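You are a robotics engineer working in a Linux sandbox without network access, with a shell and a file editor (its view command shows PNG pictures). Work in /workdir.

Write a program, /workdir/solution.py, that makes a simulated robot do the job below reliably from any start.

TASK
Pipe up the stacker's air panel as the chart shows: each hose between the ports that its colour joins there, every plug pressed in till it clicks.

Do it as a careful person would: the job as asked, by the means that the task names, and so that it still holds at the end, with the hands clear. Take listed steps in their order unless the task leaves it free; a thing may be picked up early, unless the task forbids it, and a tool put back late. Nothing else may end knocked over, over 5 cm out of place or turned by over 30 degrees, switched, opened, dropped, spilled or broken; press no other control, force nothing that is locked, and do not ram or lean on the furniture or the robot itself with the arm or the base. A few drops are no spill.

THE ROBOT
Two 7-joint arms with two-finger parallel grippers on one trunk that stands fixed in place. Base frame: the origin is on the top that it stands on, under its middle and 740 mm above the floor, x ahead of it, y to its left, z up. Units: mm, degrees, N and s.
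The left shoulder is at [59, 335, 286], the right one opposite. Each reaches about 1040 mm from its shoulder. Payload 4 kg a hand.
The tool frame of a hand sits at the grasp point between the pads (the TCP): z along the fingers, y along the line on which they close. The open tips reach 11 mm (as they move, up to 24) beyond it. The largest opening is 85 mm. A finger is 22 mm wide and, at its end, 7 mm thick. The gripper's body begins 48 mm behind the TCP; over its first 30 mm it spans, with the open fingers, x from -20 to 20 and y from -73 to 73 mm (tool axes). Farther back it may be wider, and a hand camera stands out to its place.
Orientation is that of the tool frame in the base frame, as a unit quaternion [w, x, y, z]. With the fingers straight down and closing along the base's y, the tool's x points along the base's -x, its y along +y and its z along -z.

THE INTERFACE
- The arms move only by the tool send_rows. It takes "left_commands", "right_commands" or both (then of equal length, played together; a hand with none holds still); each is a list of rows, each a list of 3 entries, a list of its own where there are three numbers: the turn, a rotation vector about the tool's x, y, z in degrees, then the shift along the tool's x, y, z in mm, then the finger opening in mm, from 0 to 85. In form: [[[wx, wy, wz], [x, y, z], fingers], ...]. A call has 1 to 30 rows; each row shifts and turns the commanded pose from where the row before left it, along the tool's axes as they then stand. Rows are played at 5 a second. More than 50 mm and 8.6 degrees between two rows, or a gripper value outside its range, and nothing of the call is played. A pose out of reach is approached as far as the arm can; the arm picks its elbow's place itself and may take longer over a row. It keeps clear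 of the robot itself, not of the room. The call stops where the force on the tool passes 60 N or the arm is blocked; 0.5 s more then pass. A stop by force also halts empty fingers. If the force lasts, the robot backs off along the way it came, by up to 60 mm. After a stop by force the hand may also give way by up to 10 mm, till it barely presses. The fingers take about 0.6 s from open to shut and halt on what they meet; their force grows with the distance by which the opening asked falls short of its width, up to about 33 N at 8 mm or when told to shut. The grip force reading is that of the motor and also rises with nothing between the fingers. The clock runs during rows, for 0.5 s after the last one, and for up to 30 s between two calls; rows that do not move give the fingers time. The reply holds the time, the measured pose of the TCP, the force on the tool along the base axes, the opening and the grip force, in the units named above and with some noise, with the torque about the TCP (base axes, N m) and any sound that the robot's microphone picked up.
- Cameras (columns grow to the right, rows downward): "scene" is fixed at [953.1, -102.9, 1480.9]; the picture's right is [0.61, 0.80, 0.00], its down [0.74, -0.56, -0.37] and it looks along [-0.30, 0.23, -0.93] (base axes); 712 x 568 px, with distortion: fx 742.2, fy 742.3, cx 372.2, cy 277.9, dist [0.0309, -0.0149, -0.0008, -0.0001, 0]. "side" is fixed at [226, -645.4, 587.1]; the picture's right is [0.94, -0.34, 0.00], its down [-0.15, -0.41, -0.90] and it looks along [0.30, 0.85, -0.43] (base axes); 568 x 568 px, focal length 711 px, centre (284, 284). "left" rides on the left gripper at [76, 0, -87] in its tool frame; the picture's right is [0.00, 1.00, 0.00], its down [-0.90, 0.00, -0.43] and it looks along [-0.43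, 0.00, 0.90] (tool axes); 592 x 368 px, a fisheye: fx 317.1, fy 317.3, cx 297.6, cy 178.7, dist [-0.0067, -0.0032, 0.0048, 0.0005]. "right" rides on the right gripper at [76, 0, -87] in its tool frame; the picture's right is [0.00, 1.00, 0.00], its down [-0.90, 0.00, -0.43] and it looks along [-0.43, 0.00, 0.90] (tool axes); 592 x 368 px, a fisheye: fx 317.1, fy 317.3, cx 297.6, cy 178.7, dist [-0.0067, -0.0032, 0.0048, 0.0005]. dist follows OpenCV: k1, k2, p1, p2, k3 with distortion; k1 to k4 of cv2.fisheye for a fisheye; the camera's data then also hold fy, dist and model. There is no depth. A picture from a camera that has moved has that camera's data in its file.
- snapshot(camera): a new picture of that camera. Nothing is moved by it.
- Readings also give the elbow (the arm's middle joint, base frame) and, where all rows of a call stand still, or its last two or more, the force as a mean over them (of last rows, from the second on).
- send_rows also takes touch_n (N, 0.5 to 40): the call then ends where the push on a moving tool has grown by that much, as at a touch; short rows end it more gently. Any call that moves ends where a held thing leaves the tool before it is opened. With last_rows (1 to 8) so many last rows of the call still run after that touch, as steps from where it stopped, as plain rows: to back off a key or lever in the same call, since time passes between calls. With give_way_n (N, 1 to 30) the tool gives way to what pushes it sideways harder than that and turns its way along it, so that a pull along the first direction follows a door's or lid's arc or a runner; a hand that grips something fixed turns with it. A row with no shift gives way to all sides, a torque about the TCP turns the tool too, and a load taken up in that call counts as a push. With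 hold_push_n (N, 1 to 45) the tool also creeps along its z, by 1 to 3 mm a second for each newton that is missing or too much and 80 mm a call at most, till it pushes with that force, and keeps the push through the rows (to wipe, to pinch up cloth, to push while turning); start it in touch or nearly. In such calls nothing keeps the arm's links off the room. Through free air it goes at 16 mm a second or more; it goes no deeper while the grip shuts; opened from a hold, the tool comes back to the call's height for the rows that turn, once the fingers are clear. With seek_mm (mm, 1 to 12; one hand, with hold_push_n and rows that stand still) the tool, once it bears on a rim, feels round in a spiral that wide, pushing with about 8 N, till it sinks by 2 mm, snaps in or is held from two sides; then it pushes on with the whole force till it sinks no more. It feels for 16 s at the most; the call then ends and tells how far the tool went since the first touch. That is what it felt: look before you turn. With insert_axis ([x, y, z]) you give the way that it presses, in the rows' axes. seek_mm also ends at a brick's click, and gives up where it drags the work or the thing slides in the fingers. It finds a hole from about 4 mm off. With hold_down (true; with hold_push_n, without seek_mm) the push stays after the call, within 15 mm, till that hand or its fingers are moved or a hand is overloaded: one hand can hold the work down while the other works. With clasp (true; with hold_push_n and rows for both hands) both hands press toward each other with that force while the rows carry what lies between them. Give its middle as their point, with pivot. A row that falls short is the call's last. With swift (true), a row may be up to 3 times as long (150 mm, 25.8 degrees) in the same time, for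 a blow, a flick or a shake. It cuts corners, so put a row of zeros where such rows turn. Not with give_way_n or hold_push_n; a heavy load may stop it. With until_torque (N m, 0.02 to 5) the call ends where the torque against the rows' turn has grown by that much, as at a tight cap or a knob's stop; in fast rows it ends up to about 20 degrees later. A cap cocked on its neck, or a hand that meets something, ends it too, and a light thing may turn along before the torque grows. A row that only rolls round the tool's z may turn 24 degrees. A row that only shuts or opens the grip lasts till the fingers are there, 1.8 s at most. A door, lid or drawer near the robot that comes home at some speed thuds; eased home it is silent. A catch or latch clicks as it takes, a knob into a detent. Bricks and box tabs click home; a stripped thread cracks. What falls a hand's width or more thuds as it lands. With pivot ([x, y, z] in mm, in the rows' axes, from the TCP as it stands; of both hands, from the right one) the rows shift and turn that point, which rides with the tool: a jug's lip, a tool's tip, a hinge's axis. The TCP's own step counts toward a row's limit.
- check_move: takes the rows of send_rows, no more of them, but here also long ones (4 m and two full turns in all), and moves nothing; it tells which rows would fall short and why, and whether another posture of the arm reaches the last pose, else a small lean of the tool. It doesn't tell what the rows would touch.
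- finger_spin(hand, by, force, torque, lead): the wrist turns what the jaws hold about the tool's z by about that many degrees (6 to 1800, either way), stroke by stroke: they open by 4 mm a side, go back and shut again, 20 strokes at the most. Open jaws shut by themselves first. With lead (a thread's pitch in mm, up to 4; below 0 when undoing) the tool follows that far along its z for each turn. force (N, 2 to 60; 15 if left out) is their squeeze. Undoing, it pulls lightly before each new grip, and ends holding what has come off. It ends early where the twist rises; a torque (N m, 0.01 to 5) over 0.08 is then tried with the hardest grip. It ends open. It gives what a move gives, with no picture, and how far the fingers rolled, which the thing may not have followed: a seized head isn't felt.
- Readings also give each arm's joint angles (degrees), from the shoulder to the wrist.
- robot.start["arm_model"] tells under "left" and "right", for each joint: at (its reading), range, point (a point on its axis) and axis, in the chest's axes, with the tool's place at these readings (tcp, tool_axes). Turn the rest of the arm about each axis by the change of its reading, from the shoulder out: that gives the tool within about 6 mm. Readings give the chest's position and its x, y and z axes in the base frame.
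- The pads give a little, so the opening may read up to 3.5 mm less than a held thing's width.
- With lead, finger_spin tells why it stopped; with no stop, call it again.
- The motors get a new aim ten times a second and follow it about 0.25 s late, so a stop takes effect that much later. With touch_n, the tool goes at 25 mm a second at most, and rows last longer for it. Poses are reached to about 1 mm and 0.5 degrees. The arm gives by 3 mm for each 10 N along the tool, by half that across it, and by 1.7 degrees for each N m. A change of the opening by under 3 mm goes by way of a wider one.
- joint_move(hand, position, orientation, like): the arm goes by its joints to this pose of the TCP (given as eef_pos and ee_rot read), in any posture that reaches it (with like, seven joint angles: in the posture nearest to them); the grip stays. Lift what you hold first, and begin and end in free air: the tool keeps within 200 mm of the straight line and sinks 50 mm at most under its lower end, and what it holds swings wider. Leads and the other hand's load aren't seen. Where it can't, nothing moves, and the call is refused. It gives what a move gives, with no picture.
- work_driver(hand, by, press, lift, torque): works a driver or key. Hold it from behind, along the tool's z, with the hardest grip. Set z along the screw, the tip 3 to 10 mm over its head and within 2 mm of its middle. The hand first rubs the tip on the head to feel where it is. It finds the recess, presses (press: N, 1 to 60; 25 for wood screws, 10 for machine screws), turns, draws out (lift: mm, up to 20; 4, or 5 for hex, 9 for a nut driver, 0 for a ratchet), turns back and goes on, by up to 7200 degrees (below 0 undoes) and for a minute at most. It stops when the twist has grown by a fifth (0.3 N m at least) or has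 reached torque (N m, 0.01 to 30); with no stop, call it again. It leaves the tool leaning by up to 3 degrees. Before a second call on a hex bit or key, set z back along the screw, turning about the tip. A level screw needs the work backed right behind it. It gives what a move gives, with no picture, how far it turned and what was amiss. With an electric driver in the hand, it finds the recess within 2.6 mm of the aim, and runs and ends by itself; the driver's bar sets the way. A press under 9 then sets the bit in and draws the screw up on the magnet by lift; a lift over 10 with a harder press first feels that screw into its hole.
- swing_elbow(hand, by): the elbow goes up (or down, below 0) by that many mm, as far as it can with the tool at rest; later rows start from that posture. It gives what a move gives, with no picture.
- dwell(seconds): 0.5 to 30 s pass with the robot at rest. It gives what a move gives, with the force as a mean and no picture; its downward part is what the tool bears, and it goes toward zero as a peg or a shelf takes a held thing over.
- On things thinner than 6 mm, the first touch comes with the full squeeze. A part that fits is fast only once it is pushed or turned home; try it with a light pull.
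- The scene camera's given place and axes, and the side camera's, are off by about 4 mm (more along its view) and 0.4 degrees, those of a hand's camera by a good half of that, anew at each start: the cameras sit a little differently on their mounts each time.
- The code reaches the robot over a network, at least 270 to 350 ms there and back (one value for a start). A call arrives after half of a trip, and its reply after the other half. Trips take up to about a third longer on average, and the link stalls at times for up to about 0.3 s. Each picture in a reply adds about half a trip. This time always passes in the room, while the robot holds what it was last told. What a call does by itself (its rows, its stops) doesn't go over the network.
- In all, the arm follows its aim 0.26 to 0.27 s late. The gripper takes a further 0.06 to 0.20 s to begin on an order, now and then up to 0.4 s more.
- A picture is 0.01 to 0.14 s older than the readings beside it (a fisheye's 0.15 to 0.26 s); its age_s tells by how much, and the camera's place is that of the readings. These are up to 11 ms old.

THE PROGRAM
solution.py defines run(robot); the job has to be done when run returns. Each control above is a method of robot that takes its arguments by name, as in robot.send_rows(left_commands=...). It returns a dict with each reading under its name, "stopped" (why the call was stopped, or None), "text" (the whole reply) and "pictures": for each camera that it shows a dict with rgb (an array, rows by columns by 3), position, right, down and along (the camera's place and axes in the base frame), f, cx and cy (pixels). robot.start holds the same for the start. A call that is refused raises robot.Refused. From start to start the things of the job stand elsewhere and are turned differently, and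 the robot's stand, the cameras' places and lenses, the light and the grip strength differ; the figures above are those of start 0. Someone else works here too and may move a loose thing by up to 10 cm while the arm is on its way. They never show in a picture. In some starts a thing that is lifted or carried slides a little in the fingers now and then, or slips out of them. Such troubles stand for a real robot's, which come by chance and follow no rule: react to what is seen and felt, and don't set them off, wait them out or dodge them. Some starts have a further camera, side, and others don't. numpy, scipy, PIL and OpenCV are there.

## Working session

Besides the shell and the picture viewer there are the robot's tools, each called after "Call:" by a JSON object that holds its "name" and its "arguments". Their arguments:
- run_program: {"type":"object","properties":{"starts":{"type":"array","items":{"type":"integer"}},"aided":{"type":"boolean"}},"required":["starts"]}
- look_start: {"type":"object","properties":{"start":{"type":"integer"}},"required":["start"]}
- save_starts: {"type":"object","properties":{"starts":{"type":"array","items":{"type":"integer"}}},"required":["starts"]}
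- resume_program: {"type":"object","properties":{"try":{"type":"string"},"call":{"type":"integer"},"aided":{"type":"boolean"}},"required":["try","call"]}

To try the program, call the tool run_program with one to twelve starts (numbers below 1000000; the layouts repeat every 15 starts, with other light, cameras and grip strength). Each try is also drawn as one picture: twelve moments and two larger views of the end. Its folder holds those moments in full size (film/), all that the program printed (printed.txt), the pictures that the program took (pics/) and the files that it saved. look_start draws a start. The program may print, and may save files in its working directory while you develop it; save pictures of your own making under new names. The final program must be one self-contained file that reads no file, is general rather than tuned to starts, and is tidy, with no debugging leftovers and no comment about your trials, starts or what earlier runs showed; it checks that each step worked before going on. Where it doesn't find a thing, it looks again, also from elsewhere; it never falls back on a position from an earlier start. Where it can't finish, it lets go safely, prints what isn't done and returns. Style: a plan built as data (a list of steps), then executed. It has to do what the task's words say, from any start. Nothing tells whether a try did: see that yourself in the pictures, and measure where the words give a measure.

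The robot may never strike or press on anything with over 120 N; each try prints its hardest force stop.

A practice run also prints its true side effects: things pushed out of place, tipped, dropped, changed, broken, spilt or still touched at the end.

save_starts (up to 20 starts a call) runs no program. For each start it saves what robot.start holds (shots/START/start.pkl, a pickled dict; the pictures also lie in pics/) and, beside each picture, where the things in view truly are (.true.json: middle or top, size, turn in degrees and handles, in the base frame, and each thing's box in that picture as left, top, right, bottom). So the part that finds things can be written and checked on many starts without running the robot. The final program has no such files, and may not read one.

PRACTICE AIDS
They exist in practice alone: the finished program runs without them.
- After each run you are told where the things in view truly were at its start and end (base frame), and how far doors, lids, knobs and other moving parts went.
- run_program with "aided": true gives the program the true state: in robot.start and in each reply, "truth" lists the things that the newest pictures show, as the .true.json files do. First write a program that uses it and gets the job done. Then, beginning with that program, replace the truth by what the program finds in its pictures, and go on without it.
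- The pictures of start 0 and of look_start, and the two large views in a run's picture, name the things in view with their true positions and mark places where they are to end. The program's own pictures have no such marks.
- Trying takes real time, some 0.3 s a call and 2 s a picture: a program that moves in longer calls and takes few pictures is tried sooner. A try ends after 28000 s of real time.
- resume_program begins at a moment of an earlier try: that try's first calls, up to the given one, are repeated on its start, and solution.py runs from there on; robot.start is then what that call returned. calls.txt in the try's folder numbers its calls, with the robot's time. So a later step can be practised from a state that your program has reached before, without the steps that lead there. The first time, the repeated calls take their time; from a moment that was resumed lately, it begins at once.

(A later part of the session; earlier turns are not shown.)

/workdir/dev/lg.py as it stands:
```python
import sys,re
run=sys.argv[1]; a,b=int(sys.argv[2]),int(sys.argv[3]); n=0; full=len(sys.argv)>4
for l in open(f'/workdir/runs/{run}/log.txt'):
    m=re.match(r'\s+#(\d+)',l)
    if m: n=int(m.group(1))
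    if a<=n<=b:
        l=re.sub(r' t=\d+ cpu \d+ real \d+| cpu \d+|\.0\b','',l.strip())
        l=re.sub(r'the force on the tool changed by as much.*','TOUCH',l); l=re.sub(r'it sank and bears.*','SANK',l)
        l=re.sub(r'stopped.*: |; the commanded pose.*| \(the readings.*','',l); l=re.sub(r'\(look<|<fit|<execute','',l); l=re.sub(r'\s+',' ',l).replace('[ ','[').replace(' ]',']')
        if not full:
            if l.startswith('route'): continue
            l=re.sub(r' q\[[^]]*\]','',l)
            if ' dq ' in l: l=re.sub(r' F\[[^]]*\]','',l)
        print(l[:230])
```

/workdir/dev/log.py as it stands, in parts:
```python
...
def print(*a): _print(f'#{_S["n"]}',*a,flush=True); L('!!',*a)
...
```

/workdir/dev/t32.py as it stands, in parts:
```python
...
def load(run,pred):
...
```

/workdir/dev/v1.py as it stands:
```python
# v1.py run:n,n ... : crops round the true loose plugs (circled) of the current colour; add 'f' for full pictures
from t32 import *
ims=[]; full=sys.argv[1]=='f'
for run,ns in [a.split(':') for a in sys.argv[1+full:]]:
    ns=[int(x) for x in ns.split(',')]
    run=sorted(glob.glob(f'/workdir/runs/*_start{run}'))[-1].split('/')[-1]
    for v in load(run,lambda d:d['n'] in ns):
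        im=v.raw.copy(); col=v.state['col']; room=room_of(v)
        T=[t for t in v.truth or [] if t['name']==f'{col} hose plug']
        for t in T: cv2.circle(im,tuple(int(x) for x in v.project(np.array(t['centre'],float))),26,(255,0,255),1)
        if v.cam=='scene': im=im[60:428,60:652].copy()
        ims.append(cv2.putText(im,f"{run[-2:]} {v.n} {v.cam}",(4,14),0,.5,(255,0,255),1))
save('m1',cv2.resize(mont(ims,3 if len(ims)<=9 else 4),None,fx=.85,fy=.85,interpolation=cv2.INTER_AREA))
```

Call:
{"name": "run_program", "arguments": {"starts": [60,61,62,63,64,65,67,68,70,71,72,74], "aided": true}}

```text
start 60: the program ran to its end; ended at 1176 s after 340 calls; force stops 0; side effects: none; picture: runs/015_start60/film.png
truly, at the start (base frame, mm): blue air hose middle [358.0, 30.0, 4.0]; blue hose plug middle [466.0, 79.0, 8.0], turned 126.0 degrees; blue hose plug middle [438.0, 117.0, 8.0], turned 126.0 degrees; green air hose middle [306.0, 76.0, 9.0]; green hose plug middle [396.0, 157.0, 8.0], turned 145.0 degrees; green hose plug middle [335.0, 192.0, 9.0], turned 152.0 degrees; yellow air hose middle [275.0, 169.0, 4.0]; yellow hose plug middle [329.0, 275.0, 8.0], turned 166.0 degrees; yellow hose plug middle [278.0, 288.0, 8.0], turned 164.0 degrees; red air hose middle [853.0, 561.0, 4.0]; red hose plug middle [798.0, 456.0, 8.0], turned 141.0 degrees; red hose plug middle [761.0, 486.0, 8.0], turned 141.0 degrees; black air hose middle [778.0, 703.0, 4.0]; black hose plug middle [762.0, 585.0, 8.0], turned 161.0 degrees; black hose plug middle [717.0, 601.0, 8.0], turned 161.0 degrees; hose chart middle [289.0, 521.0, 133.0], turned 47.0 degrees
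truly, at the end (base frame, mm): blue air hose middle [534.0, 272.0, 181.0]; blue hose plug middle [502.0, 234.0, 73.0], turned -29.0 degrees; blue hose plug middle [558.0, 291.0, 60.0], turned 34.0 degrees; green air hose middle [541.0, 373.0, 175.0]; green hose plug middle [470.0, 414.0, 70.0], turned -81.0 degrees; green hose plug middle [590.0, 323.0, 59.0], turned 16.0 degrees; yellow air hose middle [503.0, 403.0, 100.0]; yellow hose plug middle [406.0, 351.0, 69.0], turned -12.0 degrees; yellow hose plug middle [621.0, 354.0, 59.0], turned -20.0 degrees; red air hose middle [621.0, 451.0, 172.0]; red hose plug middle [583.0, 527.0, 69.0], turned 33.0 degrees; red hose plug middle [654.0, 386.0, 59.0], turned 2.0 degrees; black air hose middle [602.0, 437.0, 173.0]; black hose plug middle [685.0, 418.0, 59.0], turned 113.0 degrees; black hose plug middle [520.0, 464.0, 70.0], turned -151.0 degrees; hose chart middle [289.0, 521.0, 133.0], turned 47.0 degrees
#118 fit the red hose: the other end of the red hose doesn't hang free
#340 All hoses are in.
real 2638 s, cpu 376 s

start 61: the program ran to its end; ended at 925 s after 286 calls; force stops 0; side effects: none; picture: runs/015_start61/film.png
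truly, at the start (base frame, mm): blue air hose middle [340.0, 28.0, 4.0]; blue hose plug middle [452.0, 66.0, 8.0], turned 120.0 degrees; blue hose plug middle [428.0, 108.0, 8.0], turned 120.0 degrees; green air hose middle [292.0, 136.0, 4.0]; green hose plug middle [397.0, 190.0, 8.0], turned 129.0 degrees; green hose plug middle [366.0, 228.0, 8.0], turned 129.0 degrees; yellow air hose middle [258.0, 269.0, 4.0]; yellow hose plug middle [293.0, 382.0, 8.0], turned 174.0 degrees; yellow hose plug middle [246.0, 387.0, 8.0], turned 174.0 degrees; red air hose middle [942.0, 511.0, 4.0]; red hose plug middle [857.0, 429.0, 8.0], turned 122.0 degrees; red hose plug middle [831.0, 470.0, 8.0], turned 122.0 degrees; black air hose middle [773.0, 706.0, 4.0]; black hose plug middle [712.0, 605.0, 8.0], turned 137.0 degrees; black hose plug middle [677.0, 637.0, 8.0], turned 138.0 degrees; hose chart middle [430.0, 646.0, 133.0], turned 46.0 degrees
truly, at the end (base frame, mm): blue air hose middle [533.0, 275.0, 180.0]; blue hose plug middle [502.0, 234.0, 73.0], turned -32.0 degrees; blue hose plug middle [558.0, 291.0, 60.0], turned 18.0 degrees; green air hose middle [535.0, 377.0, 174.0]; green hose plug middle [470.0, 414.0, 69.0], turned 4.0 degrees; green hose plug middle [590.0, 323.0, 59.0], turned 6.0 degrees; yellow air hose middle [517.0, 354.0, 168.0]; yellow hose plug middle [406.0, 351.0, 69.0], turned -19.0 degrees; yellow hose plug middle [622.0, 354.0, 59.0], turned 11.0 degrees; red air hose middle [625.0, 459.0, 175.0]; red hose plug middle [654.0, 387.0, 59.0], turned 121.0 degrees; red hose plug middle [583.0, 528.0, 69.0], turned 147.0 degrees; black air hose middle [607.0, 436.0, 172.0]; black hose plug middle [685.0, 418.0, 59.0], turned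 76.0 degrees; black hose plug middle [519.0, 464.0, 70.0], turned -168.0 degrees; hose chart middle [430.0, 646.0, 133.0], turned 46.0 degrees
#286 All hoses are in.
real 2101 s, cpu 294 s

start 62: the program ran to its end; ended at 1890 s after 563 calls; force stops 1, the hardest at 60 N; side effects: none; picture: runs/015_start62/film.png
truly, at the start (base frame, mm): blue air hose middle [387.0, 98.0, 4.0]; blue hose plug middle [385.0, 217.0, 8.0], turned -167.0 degrees; blue hose plug middle [338.0, 206.0, 8.0], turned -167.0 degrees; green air hose middle [220.0, 138.0, 4.0]; green hose plug middle [278.0, 241.0, 8.0], turned 163.0 degrees; green hose plug middle [232.0, 256.0, 8.0], turned 163.0 degrees; yellow air hose middle [100.0, 115.0, 4.0]; yellow hose plug middle [135.0, 229.0, 8.0], turned 175.0 degrees; yellow hose plug middle [87.0, 233.0, 8.0], turned 175.0 degrees; red air hose middle [271.0, 857.0, 4.0]; red hose plug middle [317.0, 748.0, 8.0], turned -169.0 degrees; red hose plug middle [269.0, 738.0, 8.0], turned -169.0 degrees; black air hose middle [120.0, 868.0, 4.0]; black hose plug middle [166.0, 760.0, 8.0], turned -168.0 degrees; black hose plug middle [119.0, 750.0, 8.0], turned -168.0 degrees; hose chart middle [-54.0, 632.0, 133.0], turned 92.0 degrees
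truly, at the end (base frame, mm): blue air hose middle [287.0, 422.0, 180.0]; blue hose plug middle [290.0, 370.0, 73.0], turned 4.0 degrees; blue hose plug middle [290.0, 450.0, 59.0], turned 67.0 degrees; green air hose middle [205.0, 501.0, 171.0]; green hose plug middle [290.0, 495.0, 59.0], turned -169.0 degrees; green hose plug middle [140.0, 475.0, 69.0], turned 162.0 degrees; yellow air hose middle [210.0, 470.0, 150.0]; yellow hose plug middle [290.0, 539.0, 59.0], turned 125.0 degrees; yellow hose plug middle [140.0, 385.0, 69.0], turned 74.0 degrees; red air hose middle [215.0, 604.0, 175.0]; red hose plug middle [140.0, 635.0, 69.0], turned 28.0 degrees; red hose plug middle [290.0, 586.0, 60.0], turned -30.0 degrees; black air hose middle [218.0, 576.0, 170.0]; black hose plug middle [140.0, 546.0, 69.0], turned 19.0 degrees; black hose plug middle [290.0, 630.0, 59.0], turned -106.0 degrees; teal taster box front wall middle [385.0, -530.0, 2.0], turned to 0.0 degrees (shut 90.0, open 0.0)
truly, parts that move: teal taster box front wall turns from 90 (shut) to 0 (open) degrees: 0 at the start, 0 to 0 on the way, 0 at the end
#93 fit the yellow hose: the fingers closed to 6 mm, not on the yellow plug
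#105 fit the yellow hose: the fingers closed to 6 mm, not on the yellow plug
#129 fit the yellow hose: the fingers met something on their way to the yellow plug
#138 fit the yellow hose: the fingers met something on their way to the yellow plug
#166 fit the yellow hose: the fingers met something on their way to the yellow plug
#180 fit the yellow hose: the fingers met something on their way to the yellow plug
#269 fit the black hose: the other end of the black hose doesn't hang free
#298 fit the black hose: the other end of the black hose doesn't hang free
#465 fit the yellow hose: the other end of the yellow hose doesn't hang free
#498 fit the yellow hose: the other end of the yellow hose doesn't hang free
#563 All hoses are in.
real 3684 s, cpu 657 s

start 63: the program ran to its end; ended at 1005 s after 307 calls; force stops 0; side effects: none; picture: runs/015_start63/film.png
truly, at the start (base frame, mm): blue air hose middle [338.0, 191.0, 4.0]; blue hose plug middle [418.0, 274.0, 8.0], turned 142.0 degrees; blue hose plug middle [380.0, 304.0, 8.0], turned 142.0 degrees; green air hose middle [243.0, 114.0, 4.0]; green hose plug middle [301.0, 216.0, 8.0], turned 162.0 degrees; green hose plug middle [256.0, 231.0, 8.0], turned 162.0 degrees; yellow air hose middle [86.0, 153.0, 4.0]; yellow hose plug middle [168.0, 239.0, 8.0], turned 148.0 degrees; yellow hose plug middle [127.0, 264.0, 8.0], turned 148.0 degrees; red air hose middle [430.0, 872.0, 4.0]; red hose plug middle [420.0, 754.0, 8.0], turned 164.0 degrees; red hose plug middle [374.0, 768.0, 8.0], turned 164.0 degrees; black air hose middle [124.0, 895.0, 4.0]; black hose plug middle [177.0, 790.0, 8.0], turned -165.0 degrees; black hose plug middle [131.0, 777.0, 8.0], turned -165.0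 degrees; decaf pod middle [260.0, -200.0, 22.0], turned 103.0 degrees
truly, at the end (base frame, mm): blue air hose middle [279.0, 414.0, 180.0]; blue hose plug middle [290.0, 370.0, 73.0], turned 17.0 degrees; blue hose plug middle [290.0, 450.0, 59.0], turned 81.0 degrees; green air hose middle [218.0, 484.0, 175.0]; green hose plug middle [290.0, 495.0, 59.0], turned -168.0 degrees; green hose plug middle [140.0, 475.0, 69.0], turned 166.0 degrees; yellow air hose middle [201.0, 476.0, 162.0]; yellow hose plug middle [140.0, 385.0, 69.0], turned 73.0 degrees; yellow hose plug middle [290.0, 540.0, 59.0], turned 150.0 degrees; red air hose middle [219.0, 602.0, 174.0]; red hose plug middle [140.0, 635.0, 69.0], turned 44.0 degrees; red hose plug middle [290.0, 585.0, 60.0], turned 12.0 degrees; black air hose middle [220.0, 578.0, 173.0]; black hose plug middle [140.0, 545.0, 70.0], turned 15.0 degrees; black hose plug middle [290.0, 630.0, 60.0], turned -46.0 degrees; teal taster box front wall middle [385.0, -530.0, 2.0], turned to 0.0 degrees (shut 90.0, open 0.0)
truly, parts that move: teal taster box front wall turns from 90 (shut) to 0 (open) degrees: 0 at the start, 0 to 0 on the way, 0 at the end
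#307 All hoses are in.
real 2312 s, cpu 341 s

start 64: the program ran to its end; ended at 1466 s after 420 calls; force stops 0; side effects: none; picture: runs/015_start64/film.png
truly, at the start (base frame, mm): blue air hose middle [435.0, 1.0, 4.0]; blue hose plug middle [542.0, 51.0, 8.0], turned 127.0 degrees; blue hose plug middle [513.0, 90.0, 8.0], turned 127.0 degrees; green air hose middle [326.0, 112.0, 4.0]; green hose plug middle [437.0, 152.0, 8.0], turned 122.0 degrees; green hose plug middle [411.0, 193.0, 8.0], turned 122.0 degrees; yellow air hose middle [233.0, 208.0, 4.0]; yellow hose plug middle [344.0, 247.0, 8.0], turned 121.0 degrees; yellow hose plug middle [320.0, 288.0, 8.0], turned 121.0 degrees; red air hose middle [889.0, 554.0, 7.0]; red hose plug middle [811.0, 467.0, 8.0], turned -32.0 degrees; red hose plug middle [836.0, 450.0, 8.0], turned -39.0 degrees; black air hose middle [706.0, 660.0, 7.0]; black hose plug middle [758.0, 561.0, 8.0], turned 34.0 degrees; black hose plug middle [710.0, 546.0, 9.0], turned -4.0 degrees; hose chart middle [447.0, 603.0, 133.0], turned 39.0 degrees
truly, at the end (base frame, mm): blue air hose middle [571.0, 230.0, 181.0]; blue hose plug middle [593.0, 255.0, 59.0], turned -73.0 degrees; blue hose plug middle [537.0, 198.0, 73.0], turned -130.0 degrees; green air hose middle [576.0, 339.0, 174.0]; green hose plug middle [505.0, 379.0, 69.0], turned -82.0 degrees; green hose plug middle [625.0, 287.0, 59.0], turned 15.0 degrees; yellow air hose middle [540.0, 369.0, 104.0]; yellow hose plug middle [441.0, 315.0, 69.0], turned -13.0 degrees; yellow hose plug middle [657.0, 319.0, 59.0], turned -11.0 degrees; red air hose middle [649.0, 416.0, 173.0]; red hose plug middle [689.0, 351.0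, 59.0], turned 130.0 degrees; red hose plug middle [618.0, 492.0, 69.0], turned -175.0 degrees; black air hose middle [638.0, 395.0, 171.0]; black hose plug middle [555.0, 429.0, 69.0], turned -16.0 degrees; black hose plug middle [721.0, 383.0, 59.0], turned -117.0 degrees; hose chart middle [447.0, 603.0, 133.0], turned 39.0 degrees
#68 fit the black hose: the other end of the black hose doesn't hang free
#420 All hoses are in.
real 3028 s, cpu 478 s

start 65: the program ran to its end; ended at 1422 s after 386 calls; force stops 0; side effects: none; picture: runs/015_start65/film.png
truly, at the start (base frame, mm): blue air hose middle [369.0, 13.0, 6.0]; blue hose plug middle [488.0, 15.0, 8.0], turned 103.0 degrees; blue hose plug middle [472.0, 75.0, 8.0], turned 109.0 degrees; green air hose middle [351.0, 29.0, 10.0]; green hose plug middle [413.0, 124.0, 8.0], turned -39.0 degrees; green hose plug middle [383.0, 136.0, 9.0], turned -10.0 degrees; yellow air hose middle [260.0, 173.0, 4.0]; yellow hose plug middle [363.0, 231.0, 8.0], turned 131.0 degrees; yellow hose plug middle [332.0, 267.0, 8.0], turned 131.0 degrees; red air hose middle [923.0, 550.0, 4.0]; red hose plug middle [845.0, 461.0, 8.0], turned 127.0 degrees; red hose plug middle [816.0, 499.0, 8.0], turned 128.0 degrees; black air hose middle [842.0, 623.0, 4.0]; black hose plug middle [779.0, 523.0, 8.0], turned 136.0 degrees; black hose plug middle [744.0, 556.0, 8.0], turned 136.0 degrees; hose chart middle [349.0, 615.0, 133.0], turned 48.0 degrees
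truly, at the end (base frame, mm): blue air hose middle [572.0, 225.0, 180.0]; blue hose plug middle [594.0, 255.0, 59.0], turned 137.0 degrees; blue hose plug middle [537.0, 199.0, 73.0], turned -174.0 degrees; green air hose middle [563.0, 329.0, 174.0]; green hose plug middle [505.0, 378.0, 69.0], turned 51.0 degrees; green hose plug middle [625.0, 287.0, 59.0], turned 174.0 degrees; yellow air hose middle [551.0, 325.0, 168.0]; yellow hose plug middle [442.0, 315.0, 69.0], turned -17.0 degrees; yellow hose plug middle [657.0, 319.0, 59.0], turned -12.0 degrees; red air hose middle [660.0, 419.0, 173.0]; red hose plug middle [619.0, 492.0, 69.0], turned -174.0 degrees; red hose plug middle [689.0, 351.0, 59.0], turned -55.0 degrees; black air hose middle [640.0, 397.0, 172.0]; black hose plug middle [720.0, 383.0, 59.0], turned 99.0 degrees; black hose plug middle [555.0, 429.0, 70.0], turned 141.0 degrees; hose chart middle [349.0, 615.0, 133.0], turned 48.0 degrees
#233 fit the green hose: the fingers met something on their way to the green plug
#295 fit the blue hose: the fingers met something on their way to the blue plug
#302 fit the blue hose: the fingers met something on their way to the blue plug
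#386 All hoses are in.
real 2976 s, cpu 501 s

start 67: the program ran to its end; ended at 2969 s after 691 calls; force stops 0; side effects: none; picture: runs/015_start67/film.png
truly, at the start (base frame, mm): blue air hose middle [414.0, -24.0, 4.0]; blue hose plug middle [527.0, 9.0, 8.0], turned 118.0 degrees; blue hose plug middle [505.0, 52.0, 8.0], turned 118.0 degrees; green air hose middle [263.0, 53.0, 4.0]; green hose plug middle [376.0, 88.0, 8.0], turned 119.0 degrees; green hose plug middle [353.0, 130.0, 8.0], turned 119.0 degrees; yellow air hose middle [216.0, 195.0, 4.0]; yellow hose plug middle [294.0, 284.0, 8.0], turned 151.0 degrees; yellow hose plug middle [252.0, 307.0, 8.0], turned 150.0 degrees; red air hose middle [920.0, 495.0, 4.0]; red hose plug middle [864.0, 391.0, 8.0], turned 140.0 degrees; red hose plug middle [827.0, 422.0, 8.0], turned 140.0 degrees; black air hose middle [782.0, 621.0, 4.0]; black hose plug middle [690.0, 546.0, 8.0], turned 118.0 degrees; black hose plug middle [668.0, 588.0, 8.0], turned 118.0 degrees; hose chart middle [404.0, 581.0, 133.0], turned 43.0 degrees
truly, at the end (base frame, mm): blue air hose middle [534.0, 204.0, 181.0]; blue hose plug middle [502.0, 164.0, 74.0], turned -19.0 degrees; blue hose plug middle [558.0, 220.0, 59.0], turned 28.0 degrees; green air hose middle [486.0, 262.0, 133.0]; green hose plug middle [470.0, 344.0, 69.0], turned -107.0 degrees; green hose plug middle [589.0, 252.0, 59.0], turned 0.0 degrees; yellow air hose middle [506.0, 331.0, 94.0]; yellow hose plug middle [406.0, 280.0, 69.0], turned -11.0 degrees; yellow hose plug middle [621.0, 284.0, 59.0], turned -11.0 degrees; red air hose middle [628.0, 427.0, 63.0]; red hose plug middle [582.0, 457.0, 69.0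], turned 4.0 degrees; red hose plug middle [531.0, 368.0, 16.0], turned 134.0 degrees; black air hose middle [552.0, 317.0, 140.0]; black hose plug middle [622.0, 232.0, 24.0], turned 148.0 degrees; black hose plug middle [520.0, 393.0, 70.0], turned -156.0 degrees; hose chart middle [404.0, 581.0, 133.0], turned 43.0 degrees
truly, parts that move: stapler arm turns from 0 (shut) to 9 (open) degrees: -0 at the start, -0 to -0 on the way, -0 at the end
#151 fit the red hose: the fingers closed to 5 mm, not on the red plug
#171 fit the red hose: no red plug can be taken as it lies
#182 fit the black hose: the fingers met something on their way to the black plug
#423 fit the red hose: no free way for the left arm
#434 fit the red hose: carrying the red plug failed: it fell short
#460 fit the red hose: the fingers closed to 0 mm, not on the red plug
#542 fit the red hose: no loose red plug can be made out
#583 fit the red hose: no loose red plug can be made out
#628 fit the black hose: no loose black plug can be made out
#632 fit the red hose: no red plug can be taken as it lies
#685 fit the black hose: no loose black plug can be made out
#691 Not done: fit the red hose; fit the black hose
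real 5178 s, cpu 1530 s

start 68: the program ran to its end; ended at 1478 s after 418 calls; force stops 0; side effects: none; picture: runs/015_start68/film.png
truly, at the start (base frame, mm): blue air hose middle [402.0, -1.0, 4.0]; blue hose plug middle [515.0, 36.0, 8.0], turned 120.0 degrees; blue hose plug middle [491.0, 78.0, 8.0], turned 120.0 degrees; green air hose middle [323.0, 112.0, 7.0]; green hose plug middle [442.0, 121.0, 8.0], turned 105.0 degrees; green hose plug middle [426.0, 166.0, 8.0], turned 104.0 degrees; yellow air hose middle [270.0, 176.0, 6.0]; yellow hose plug middle [316.0, 284.0, 8.0], turned 166.0 degrees; yellow hose plug middle [283.0, 291.0, 8.0], turned 162.0 degrees; red air hose middle [946.0, 524.0, 4.0]; red hose plug middle [842.0, 468.0, 8.0], turned 107.0 degrees; red hose plug middle [829.0, 514.0, 8.0], turned 107.0 degrees; black air hose middle [741.0, 691.0, 4.0]; black hose plug middle [702.0, 578.0, 8.0], turned 149.0 degrees; black hose plug middle [661.0, 603.0, 8.0], turned 150.0 degrees; hose chart middle [433.0, 626.0, 133.0], turned 51.0 degrees
truly, at the end (base frame, mm): blue air hose middle [573.0, 233.0, 180.0]; blue hose plug middle [594.0, 255.0, 59.0], turned -74.0 degrees; blue hose plug middle [537.0, 199.0, 73.0], turned -117.0 degrees; green air hose middle [573.0, 338.0, 174.0]; green hose plug middle [505.0, 379.0, 69.0], turned -77.0 degrees; green hose plug middle [625.0, 287.0, 59.0], turned 15.0 degrees; yellow air hose middle [557.0, 343.0, 151.0]; yellow hose plug middle [442.0, 315.0, 69.0], turned -126.0 degrees; yellow hose plug middle [657.0, 319.0, 59.0], turned -46.0 degrees; red air hose middle [623.0, 401.0, 156.0]; red hose plug middle [688.0, 351.0, 59.0], turned 151.0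 degrees; red hose plug middle [618.0, 492.0, 69.0], turned 151.0 degrees; black air hose middle [632.0, 379.0, 163.0]; black hose plug middle [721.0, 383.0, 59.0], turned 70.0 degrees; black hose plug middle [555.0, 429.0, 69.0], turned -171.0 degrees; hose chart middle [433.0, 626.0, 133.0], turned 51.0 degrees
truly, parts that move: stapler arm turns from 0 (shut) to 9 (open) degrees: -0 at the start, -0 to -0 on the way, -0 at the end
#167 fit the yellow hose: the other end of the yellow hose doesn't hang free
#257 fit the green hose: no free way for the left arm
#396 fit the black hose: the fingers met something on their way to the black plug
#418 All hoses are in.
real 3054 s, cpu 480 s

start 70: the program ran to its end; ended at 2677 s after 676 calls; force stops 0; side effects: none; picture: runs/015_start70/film.png
truly, at the start (base frame, mm): blue air hose middle [503.0, -75.0, 3.0]; blue hose plug middle [543.0, 37.0, 8.0], turned 172.0 degrees; blue hose plug middle [495.0, 43.0, 8.0], turned 172.0 degrees; green air hose middle [341.0, 86.0, 4.0]; green hose plug middle [448.0, 137.0, 8.0], turned 127.0 degrees; green hose plug middle [419.0, 175.0, 8.0], turned 127.0 degrees; yellow air hose middle [253.0, 214.0, 4.0]; yellow hose plug middle [327.0, 307.0, 8.0], turned 154.0 degrees; yellow hose plug middle [284.0, 328.0, 8.0], turned 153.0 degrees; red air hose middle [854.0, 577.0, 4.0]; red hose plug middle [847.0, 459.0, 8.0], turned 165.0 degrees; red hose plug middle [800.0, 472.0, 8.0], turned 165.0 degrees; black air hose middle [756.0, 694.0, 4.0]; black hose plug middle [734.0, 578.0, 8.0], turned 158.0 degrees; black hose plug middle [690.0, 596.0, 8.0], turned 158.0 degrees; hose chart middle [393.0, 594.0, 133.0], turned 51.0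 degrees
truly, at the end (base frame, mm): blue air hose middle [569.0, 238.0, 180.0]; blue hose plug middle [537.0, 199.0, 73.0], turned -20.0 degrees; blue hose plug middle [594.0, 255.0, 59.0], turned 28.0 degrees; green air hose middle [543.0, 296.0, 104.0]; green hose plug middle [505.0, 379.0, 69.0], turned -163.0 degrees; green hose plug middle [625.0, 287.0, 59.0], turned 20.0 degrees; yellow air hose middle [478.0, 379.0, 67.0]; yellow hose plug middle [410.0, 303.0, 17.0], turned 175.0 degrees; yellow hose plug middle [442.0, 316.0, 71.0], turned -167.0 degrees; red air hose middle [629.0, 385.0, 103.0]; red hose plug middle [618.0, 492.0, 69.0], turned 129.0 degrees; red hose plug middle [689.0, 351.0, 59.0], turned -9.0 degrees; black air hose middle [622.0, 350.0, 96.0]; black hose plug middle [720.0, 382.0, 60.0], turned 113.0 degrees; black hose plug middle [555.0, 428.0, 69.0], turned -108.0 degrees; hose chart middle [392.0, 595.0, 133.0], turned 50.0 degrees
truly, parts that move: stapler arm turns from 0 (shut) to 9 (open) degrees: -0 at the start, -0 to -0 on the way, -0 at the end
#143 fit the red hose: the fingers closed to 5 mm, not on the red plug
#154 fit the red hose: the fingers closed to 0 mm, not on the red plug
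#192 fit the red hose: the fingers closed to 0 mm, not on the red plug
#203 fit the red hose: the fingers closed to 0 mm, not on the red plug
#245 fit the red hose: no red plug can be taken as it lies
#302 fit the yellow hose: the other end of the yellow hose doesn't hang free
#350 fit the yellow hose: the yellow plug isn't where it was
#361 fit the yellow hose: carrying the yellow plug failed: stopped in row 19 (left hand): the force on the tool changed by as much as was asked; the commanded pose now lies on the row's line, as far along as the tool got
#410 fit the green hose: the fingers met something on their way to the green plug
#420 fit the green hose: the fingers met something on their way to the green plug
#460 fit the green hose: the other end of the green hose doesn't hang free
#484 fit the green hose: the other end of the green hose doesn't hang free
#623 fit the yellow hose: no yellow plug can be taken as it lies
#656 fit the yellow hose: no yellow plug can be taken as it lies
#667 fit the yellow hose: no yellow plug can be taken as it lies
#676 Not done: fit the yellow hose
real 4863 s, cpu 1043 s

start 71: the program ran to its end; ended at 2449 s after 676 calls; force stops 0; side effects: none; picture: runs/015_start71/film.png
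truly, at the start (base frame, mm): blue air hose middle [379.0, 30.0, 4.0]; blue hose plug middle [496.0, 43.0, 8.0], turned 108.0 degrees; blue hose plug middle [482.0, 89.0, 8.0], turned 108.0 degrees; green air hose middle [327.0, 54.0, 8.0]; green hose plug middle [416.0, 120.0, 10.0], turned -60.0 degrees; green hose plug middle [400.0, 143.0, 8.0], turned -34.0 degrees; yellow air hose middle [269.0, 177.0, 4.0]; yellow hose plug middle [339.0, 272.0, 8.0], turned 154.0 degrees; yellow hose plug middle [297.0, 293.0, 8.0], turned 156.0 degrees; red air hose middle [841.0, 650.0, 4.0]; red hose plug middle [837.0, 531.0, 8.0], turned 166.0 degrees; red hose plug middle [791.0, 543.0, 8.0], turned 167.0 degrees; black air hose middle [727.0, 713.0, 4.0]; black hose plug middle [652.0, 621.0, 8.0], turned 129.0 degrees; black hose plug middle [622.0, 658.0, 8.0], turned 129.0 degrees; hose chart middle [258.0, 553.0, 133.0], turned 46.0 degrees
truly, at the end (base frame, mm): blue air hose middle [534.0, 272.0, 180.0]; blue hose plug middle [502.0, 234.0, 73.0], turned -12.0 degrees; blue hose plug middle [558.0, 291.0, 59.0], turned 28.0 degrees; green air hose middle [453.0, 492.0, 64.0]; green hose plug middle [470.0, 414.0, 69.0], turned 159.0 degrees; green hose plug middle [481.0, 458.0, 16.0], turned -95.0 degrees; yellow air hose middle [504.0, 320.0, 157.0]; yellow hose plug middle [406.0, 350.0, 70.0], turned -11.0 degrees; yellow hose plug middle [621.0, 354.0, 60.0], turned -8.0 degrees; red air hose middle [631.0, 457.0, 173.0]; red hose plug middle [654.0, 387.0, 60.0], turned 129.0 degrees; red hose plug middle [583.0, 527.0, 69.0], turned 6.0 degrees; black air hose middle [606.0, 443.0, 173.0]; black hose plug middle [685.0, 418.0, 59.0], turned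 97.0 degrees; black hose plug middle [520.0, 464.0, 69.0], turned -174.0 degrees; hose chart middle [257.0, 553.0, 133.0], turned 46.0 degrees
truly, parts that move: stapler arm turns from 0 (shut) to 9 (open) degrees: -0 at the start, -0 to -0 on the way, -0 at the end
#61 fit the black hose: the black plug isn't in D
#81 fit the black hose: the fingers met something on their way to the black plug
#183 fit the red hose: the red plug isn't where it was
#311 fit the green hose: the fingers met something on their way to the green plug
#369 fit the green hose: the green plug isn't in OUT
#382 fit the green hose: the green plug isn't where it was
#396 fit the green hose: the fingers met something on their way to the green plug
#411 fit the green hose: the fingers met something on their way to the green plug
#437 fit the green hose: no green plug can be taken as it lies
#557 fit the green hose: the right arm can't get there
#610 fit the green hose: the other end of the green hose doesn't hang free
#663 fit the green hose: no green plug can be taken as it lies
#667 fit the green hose: no green plug can be taken as it lies
#671 fit the green hose: no green plug can be taken as it lies
#676 Not done: fit the green hose
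real 4468 s, cpu 941 s

start 72: the program ran to its end; ended at 3023 s after 837 calls; force stops 0; side effects: none; picture: runs/015_start72/film.png
truly, at the start (base frame, mm): blue air hose middle [420.0, -17.0, 4.0]; blue hose plug middle [510.0, 59.0, 8.0], turned 142.0 degrees; blue hose plug middle [473.0, 89.0, 8.0], turned 141.0 degrees; green air hose middle [376.0, 71.0, 4.0]; green hose plug middle [457.0, 156.0, 8.0], turned 148.0 degrees; green hose plug middle [416.0, 182.0, 8.0], turned 148.0 degrees; yellow air hose middle [223.0, 198.0, 4.0]; yellow hose plug middle [306.0, 283.0, 8.0], turned 147.0 degrees; yellow hose plug middle [266.0, 309.0, 8.0], turned 147.0 degrees; red air hose middle [916.0, 582.0, 4.0]; red hose plug middle [876.0, 471.0, 8.0], turned 149.0 degrees; red hose plug middle [835.0, 496.0, 8.0], turned 149.0 degrees; black air hose middle [802.0, 643.0, 4.0]; black hose plug middle [713.0, 565.0, 8.0], turned 119.0 degrees; black hose plug middle [690.0, 606.0, 8.0], turned 120.0 degrees; hose chart middle [378.0, 582.0, 133.0], turned 46.0 degrees
truly, at the end (base frame, mm): blue air hose middle [572.0, 231.0, 182.0]; blue hose plug middle [593.0, 255.0, 60.0], turned -89.0 degrees; blue hose plug middle [537.0, 199.0, 74.0], turned -121.0 degrees; green air hose middle [563.0, 294.0, 107.0]; green hose plug middle [626.0, 287.0, 59.0], turned 169.0 degrees; green hose plug middle [505.0, 378.0, 69.0], turned -156.0 degrees; yellow air hose middle [557.0, 359.0, 135.0]; yellow hose plug middle [442.0, 315.0, 69.0], turned -19.0 degrees; yellow hose plug middle [657.0, 319.0, 59.0], turned -13.0 degrees; red air hose middle [657.0, 419.0, 173.0]; red hose plug middle [618.0, 492.0, 70.0], turned 15.0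 degrees; red hose plug middle [689.0, 351.0, 59.0], turned 40.0 degrees; black air hose middle [601.0, 367.0, 128.0]; black hose plug middle [720.0, 382.0, 59.0], turned 74.0 degrees; black hose plug middle [554.0, 429.0, 69.0], turned 141.0 degrees; hose chart middle [378.0, 582.0, 133.0], turned 46.0 degrees
truly, parts that move: stapler arm turns from 0 (shut) to 9 (open) degrees: -0 at the start, -0 to -0 on the way, -0 at the end
#80 fit the red hose: the red plug isn't where it was
#130 fit the red hose: the other end of the red hose doesn't hang free
#203 fit the red hose: no loose red plug can be made out
#311 fit the green hose: the fingers met something on their way to the green plug
#318 fit the green hose: the fingers met something on their way to the green plug
#337 fit the green hose: the green plug isn't where it was
#343 fit the green hose: the fingers met something on their way to the green plug
#368 fit the green hose: the fingers met something on their way to the green plug
#377 fit the green hose: the fingers met something on their way to the green plug
#450 fit the green hose: the fingers met something on their way to the green plug
#457 fit the green hose: the fingers met something on their way to the green plug
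#469 fit the green hose: the fingers met something on their way to the green plug
#477 fit the green hose: the green plug isn't where it was
#482 fit the green hose: the green plug isn't where it was
#488 fit the green hose: the green plug isn't where it was
#554 fit the red hose: no loose red plug can be made out
#579 fit the green hose: the fingers met something on their way to the green plug
#588 fit the green hose: the fingers met something on their way to the green plug
#616 fit the green hose: the fingers met something on their way to the green plug
#625 fit the green hose: the fingers met something on their way to the green plug
#636 fit the green hose: the fingers met something on their way to the green plug
#710 fit the green hose: the fingers closed to 0 mm, not on the green plug
#837 All hoses are in.
real 6135 s, cpu 1120 s

start 74: the program ran to its end; ended at 1382 s after 458 calls; force stops 0; side effects: ap blue hose a on the floor; ap blue hose b on the floor; picture: runs/015_start74/film.png
truly, at the start (base frame, mm): blue air hose middle [309.0, 83.0, 6.0]; blue hose plug middle [312.0, 199.0, 8.0], turned -175.0 degrees; blue hose plug middle [342.0, 187.0, 9.0], turned 151.0 degrees; green air hose middle [268.0, 149.0, 7.0]; green hose plug middle [287.0, 268.0, 8.0], turned -178.0 degrees; green hose plug middle [236.0, 261.0, 8.0], turned -177.0 degrees; yellow air hose middle [206.0, 152.0, 7.0]; yellow hose plug middle [181.0, 264.0, 8.0], turned -156.0 degrees; yellow hose plug middle [149.0, 256.0, 8.0], turned -163.0 degrees; red air hose middle [342.0, 849.0, 4.0]; red hose plug middle [375.0, 736.0, 8.0], turned -175.0 degrees; red hose plug middle [327.0, 732.0, 8.0], turned -175.0 degrees; black air hose middle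 [256.0, 887.0, 4.0]; black hose plug middle [275.0, 770.0, 8.0], turned 178.0 degrees; black hose plug middle [228.0, 772.0, 8.0], turned 178.0 degrees; hose chart middle [-101.0, 610.0, 133.0], turned 86.0 degrees
truly, at the end (base frame, mm): blue air hose middle [532.0, 380.0, -736.0]; blue hose plug middle [585.0, 492.0, -732.0], turned 170.0 degrees; blue hose plug middle [491.0, 499.0, -732.0], turned -176.0 degrees; green air hose middle [224.0, 460.0, 169.0]; green hose plug middle [290.0, 495.0, 59.0], turned -157.0 degrees; green hose plug middle [140.0, 475.0, 69.0], turned -174.0 degrees; yellow air hose middle [203.0, 472.0, 163.0]; yellow hose plug middle [140.0, 385.0, 69.0], turned 62.0 degrees; yellow hose plug middle [290.0, 540.0, 59.0], turned 168.0 degrees; red air hose middle [218.0, 603.0, 175.0]; red hose plug middle [140.0, 635.0, 69.0], turned 29.0 degrees; red hose plug middle [290.0, 585.0, 60.0], turned -33.0 degrees; black air hose middle [219.0, 576.0, 172.0]; black hose plug middle [140.0, 545.0, 69.0], turned 22.0 degrees; black hose plug middle [290.0, 630.0, 59.0], turned -43.0 degrees; teal taster box front wall middle [385.0, -530.0, 2.0], turned to 0.0 degrees (shut 90.0, open 0.0)
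truly, parts that move: teal taster box front wall turns from 90 (shut) to 0 (open) degrees: 0 at the start, 0 to 0 on the way, 0 at the end; teal taster box right front ear turns from 90 (shut) to 0 (open) degrees: -0 at the start, -0 to -0 on the way, -0 at the end; stapler arm turns from 0 (shut) to 9 (open) degrees: -0 at the start, -0 to -0 on the way, -0 at the end
#70 fit the yellow hose: the yellow plug isn't where it was
#77 fit the yellow hose: the right arm can't get there
#204 fit the blue hose: no loose blue plug can be made out
#360 fit the blue hose: no loose blue plug can be made out
#407 fit the blue hose: no loose blue plug can be made out
#455 fit the blue hose: no loose blue plug can be made out
#458 Not done: fit the blue hose
real 2829 s, cpu 414 s
```

```bash
cd /workdir/dev; grep -n "thud" ../runs/015_start74/log.txt | cut -c1-200; python3 ops.py 015_start74 | head -8; python3 lg.py 015_start74 55 100 | grep -v "^miss\|in-hand" | sed 's/look //; s/refresh<g)//' | cut -c1-165 | head -60
```

```text
188:   #113 t=391 cpu 0 real 5 l rows 15  p[702.2 581.4 317.8] q[-69  42 -50  98 -89  14 -59] F[ 1.1 -0.3  0. ] w15.9 thud, thud  
===== 015_start74
survey [289.5 540.4 0. ] 90.41249857653077 [-0.5 -
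order [('green', 2), ('yellow', 2), ('blue', 2), ('black', 2), ('red', 2)] {}

#15 fir green c8 t55   -> OUT from -15 bend -102 turn(OUT 10,b-132,fin1) turn(OUT 10,b-133,fin1) turn(OUT 10,b-133,fin1) S
#48 sec green c3 t55 [-110, 86, 34] f-44 -> A from -0 S
#68 fir yellow c30 t55   -> B from -30 bend -102 !!#70 the yellow plug isn't where it was firNone
#70 sta yellowR c26 t-30 [-241, 94, 8]   !!#77 the right arm can't get there firNone
#55 l rows 22 touch=9 p[292.1 508.7 101.8] F[-0.4 0.5 0.] w16.2
#56 left <lambda><g) true [([292, 495, 83], -157, 1), ([140, 475, 69], -174, 0)]
seat tool z [289.8 508.8 78.]
#57 l rows 3 touch=8 p[289.2 509.1 93.8] F[0.1 -0.3 -0.3] w16.2
#58 l rows 7 touch=5 p[290.1 508.4 85.1] F[0.4 0.2 -4.] w16.2 TOUCH
#59 l rows 4 hold_=16 p[290.2 508.7 80.2] F[-0.4 -0.5 10.1] w16.2
#60 l rows 4 hold_=22 p[290.1 508.8 77.6] F[-0.3 -0.5 18.2] w16.2 snap
#61 l rows 4 hold_=2 p[290.1 508.5 77.7] F[0.2 -0.3 3.4] w16.2
#62 l rows 1 p[290.1 508.4 76.5] F[0.3 -0.2 0.6] w31.7
#63 l rows 7 touch=7 p[288.8 548.8 134.5] F[0.1 -0.7 -0.2] w31.7
#64 left press_in<seat_second) true [([290, 495, 59], -157, 0), ([140, 475, 69], -174, 0)]
#65 scene (scene<seat_second) true [([290, 495, 59], -157, 0), ([140, 475, 69], -174, 0)]
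== fit yellow 2
refresh
#66 l dq 3 p[354. 358.5 292.3] w31.7
#67 l dq 1 p[232.7 211. 101.5] w31.7
#68 left look_at<look_anew) true [([174, 300, 9], 5, 86), ([198, 296, 9], -3, 85)]
refresh [195.5 299. 7.8] ax[1 -100 -1] m0.79 v1f err[-2.4 1.5 -1.2] tilt 89/85
first_plug yellow left cost 30.1 tilt 55 plug [-278.4 108. 7.9] x-from -157 -> B from -30 bend -102 top 133
#69 l dq 2 p[212.3 193.2 63.7] w31.7
#70 left  true [([174, 300, 9], 5, 86), ([198, 296, 9], -3, 85)]
refresh [197.4 298.1 10.7] ax[-4 -100 -9] m1.11 v2 err[-0.7 0.6 1.5] tilt 85/85 | [173.1 303. 7.8] ax[9 -100 0] m0.79 v1f err[-0.8 1.5 -1.2] tilt 90/86
!! fit the yellow hose: the yellow plug isn't where it was
== fit yellow 2
refresh [197.3 299. 8.4] ax[-4 -100 -3] m0.83 v1f err[-0.7 1.5 -0.6] tilt 88/85 | [173.1 303. 7.8] ax[9 -100 0] m0.79 v1f err[-0.8 1.5 -1.2] tilt 90/86
first_plug None
staging yellow right cost 26.5 tilt -30 plug [-240.7 93.9 8.4] x-from 177 grip [18.9 0. 0.2] -> [-330.7 94.6 8.] dir 120
#71 l dq 1 p[422.1 358.1 192.2] w31.7
#72 l dq 0 p[306.6 682.8 400.5] w31.7
#73 r dq 1 p[597.8 -31.1 251.5] w85.1
#74 r dq 1 p[276.4 396. 160.4] w85.1
#75 right look_at<survey_ports) true [([174, 300, 9], 5, 86), ([198, 296, 9], -3, 85)]
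#76 r dq 2 p[285.8 364.3 183.4] w85.1
#77 right look_at<survey_ports) true [([174, 300, 9], 5, 86), ([198, 296, 9], -3, 85)]
!! fit the yellow hose: the right arm can't get there
== fit yellow 2
refresh
#78 r dq 2 p[234.7 267.2 70.] w85.1
#79 right look_at<look_anew) true [([174, 300, 9], 5, 86), ([198, 296, 9], -3, 85)]
refresh [196.5 296.1 7.7] ax[-2 -100 1] m0.72 v1f err[-1.5 -1.4 -1.3] tilt 89/85
#80 r dq 2 p[283.6 217.1 212.8] w85.1
#81 right look_at<look_anew) true [([174, 300, 9], 5, 86), ([198, 296, 9], -3, 85)]
refresh [196.9 297.4 7.9] ax[-2 -100 1] m0.90 v2f err[-1.2 -0.1 -1.1] tilt 90/85
first_plug None
staging yellow left cost 16.8 tilt -60 plug [-242. 93. 7.9] x-from -1 grip [14.3 0. 12.9] -> [-302.1 3. 8.] dir 150
#82 r dq 1 p[526.5 -99.9 282.8] w85.1
#83 r dq 1 p[450.6 -510.9 399.9] w85.1
#84 l dq 3 p[816.3 430.6 531.2] w31.7
#85 l dq 3 p[570.2 140. 302.] w31.7
#86 l dq 2 p[194.9 224.5 57.7] w31.7
#87 left  true [([174, 300, 9], 5, 86), ([198, 296, 9], -3, 85)]
refresh [197.2 297.9 8.5] ax[-4 -100 -1] m1.12 v3f err[-0.9 0.4 -0.5] tilt 89/85 | [173.3 303.8 7.6] ax[7 -100 2] m0.67 v1f err[-0.6 2.4 -1.4] tilt 89/86
#88 l rows 6 touch=12 p[196.8 265.9 33.5] F[-0.4 -0.4 1.] w22.4
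#89 l rows 6 touch=10 p[196.6 280.9 23.8] F[2.5 -7.3 3.8] w22.4
#90 l rows 1 p[196.1 284.5 23.5] F[0.1 -1.9 2.2] w16.1
#91 l rows 30 p[289. 221.8 52.6] F[-0.1 0.6 -1.1] w16.1
#92 l rows 2 p[280.9 227.8 36.8] F[0. -0.3 0.1] w16.1
#93 l rows 4 touch=5 p[280.9 225.7 23.7] F[-0.7 0.6 1.5] w16.1
#94 l rows 1 p[280.9 225.2 23.4] F[0.1 0.1 -0.] w48.8
#95 l rows 7 touch=7 p[250.4 171.6 57.5] F[-0.9 0.7 -0.4] w48.8
```

```bash
cd /workdir/dev; python3 lg.py 015_start74 96 118 | grep -v "^miss\|in-hand" | sed 's/look //; s/refresh<g)//' | cut -c1-150 | head -36; cat > t67.py <<'E'
from t32 import *
for v in load('015_start74',lambda d:d['n']<120 and d['truth']):
    T=[(t['name'][:1]+t['name'].split()[-1][0],t['centre']) for t in v.truth if t['name'].startswith('blue')]
    if T and v.n>60: print(v.n,T)
E
python3 t67.py; python3 v1.py 74:68,87,$(python3 lg.py 015_start74 96 118 | grep -o "^#[0-9]* look" | grep -o "[0-9]*" | head -4 | paste -sd,)
```

```text
#96 left  true [([199, 306, 11], -21, 68), ([291, 244, 9], -11, 84)]
refresh [291.7 247.5 8.6] ax[-33 -94 -3] m0.68 v1f err[0.2 2.1 -0.5] tilt 88/84 | [200.4 309.4 11.] ax[-71 -60 -36] m0.67 v1 err[0.3 2.5 -0.5] tilt 69
#97 l dq 0 p[246.1 199.5 104.3] w48.8
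#98 l dq 0 p[284.7 245.6 122.] w48.8
#99 left look_at<look_anew) true [([199, 306, 11], -21, 68), ([291, 244, 9], -11, 84)]
refresh [291.4 247.1 9.9] ax[-32 -94 -11] m0.82 v2 err[-0.1 1.7 0.8] tilt 84/84 | [200.6 307.2 12.8] ax[-72 -59 -37] m0.73 v2 err[0.5 0.4 1.3] tilt 68
first_plug yellow left cost 20.2 tilt 45 plug [-292.4 -1.5 9.9] x-from 161 -> B from -15 bend -102 top 135
#100 l rows 1 p[284.6 245.4 121.8] F[0.1 0.1 -0.1] w31.7
#101 l dq 3 p[345.1 408.1 224.4] w31.7
#102 l rows 18 touch=8 p[310.1 304.7 87.8] F[0.1 0.1 0.3] w31.7
#103 left  true [([199, 306, 11], -21, 68), ([291, 244, 9], -11, 84)]
refresh [291. 246.7 10.2] ax[-31 -95 -10] m0.82 v3 err[-0.4 1.3 1.] tilt 84/84 | [200.1 306.6 13.3] ax[-72 -56 -41] m0.80 v3 err[0. -0.3 1.7] tilt 66/
#104 l rows 7 touch=12 p[299.3 272.6 47.4] F[0.4 -0.9 0.] w31.7
#105 l rows 6 touch=6 p[295.4 259.3 28.] F[0.2 0.3 0.] w31.7
#106 l rows 1 p[295.6 259.4 28.2] F[0.3 -0.1 -0.1] w15.9
#107 l rows 9 p[296.9 259.1 153.] F[0.1 0.1 0.5] w15.9
#108 l dq 1 p[465.2 302.8 233.1] w15.9
refused joint_move was refus from [-76 54 -89 114 -155 -43 -103] to [-63 34 -29 92 -64 40 -44] w15.9 p[465.2 302.8 233.1] -> [659.3 587.4 326.6]
#110 l dq 1 p[626.6 464.4 225.2] w15.9
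refused joint_move was refus from [-72 48 -71 107 -127 -19 -85] to [-63 34 -29 92 -64 40 -44] w15.9 p[626.6 464.4 225.2] -> [659.3 587.4 326.6]
refused joint_move was refus from [-72 48 -71 107 -127 -19 -85] to [-67 40 -46 98 -89 16 -60] w15.9 p[626.6 464.4 225.2] -> [702.4 582.7 317.5]
#113 l rows 15 p[702.2 581.4 317.8] F[1.1 -0.3 0.] w15.9 thud, thud
#114 l dq 1 p[658.7 587.5 326.6] w15.9
#115 l dq 1 p[293.7 555.1 297.] w15.9
#116 r rows 0 p[450.5 -511. 399.9] F[-0.1 -0. 0.] w85.1
#117 left partner<g) true [([381, 563, 127], -163, 9), ([290, 538, 279], -142, 2)]
partner None true rel [91.6 23.8 -154.7] az 15
#118 r rows 0 p[450.5 -511. 399.9] F[0.2 0.1 0.1] w85.1
64 [('bh', [141.0, 278.0, 13.0]), ('bp', [262.0, 279.0, 8.0]), ('bp', [247.0, 320.0, 10.0])]
65 [('bh', [141.0, 278.0, 13.0]), ('bp', [262.0, 279.0, 8.0]), ('bp', [247.0, 320.0, 10.0])]
68 [('bh', [141.0, 278.0, 13.0]), ('bp', [262.0, 279.0, 8.0]), ('bp', [247.0, 320.0, 10.0])]
70 [('bh', [141.0, 278.0, 13.0]), ('bp', [262.0, 279.0, 8.0]), ('bp', [247.0, 320.0, 10.0])]
75 [('bh', [141.0, 278.0, 13.0]), ('bp', [262.0, 279.0, 8.0]), ('bp', [247.0, 320.0, 10.0])]
77 [('bh', [141.0, 278.0, 13.0]), ('bp', [262.0, 279.0, 8.0]), ('bp', [247.0, 320.0, 10.0])]
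79 [('bh', [141.0, 278.0, 13.0]), ('bp', [262.0, 279.0, 8.0]), ('bp', [247.0, 320.0, 10.0])]
81 [('bh', [141.0, 278.0, 13.0]), ('bp', [262.0, 279.0, 8.0]), ('bp', [247.0, 320.0, 10.0])]
87 [('bh', [141.0, 278.0, 13.0]), ('bp', [262.0, 279.0, 8.0]), ('bp', [247.0, 320.0, 10.0])]
96 [('bh', [235.0, 295.0, 15.0]), ('bp', [347.0, 273.0, 8.0]), ('bp', [340.0, 252.0, 10.0])]
99 [('bh', [235.0, 295.0, 15.0]), ('bp', [347.0, 273.0, 8.0]), ('bp', [340.0, 252.0, 10.0])]
103 [('bh', [235.0, 295.0, 15.0]), ('bp', [347.0, 273.0, 8.0]), ('bp', [340.0, 252.0, 10.0])]
117 [('bh', [532.0, 380.0, -736.0]), ('bp', [585.0, 492.0, -732.0]), ('bp', [491.0, 499.0, -732.0])]
119 [('bh', [532.0, 380.0, -736.0]), ('bp', [585.0, 492.0, -732.0]), ('bp', [491.0, 499.0, -732.0])]
```

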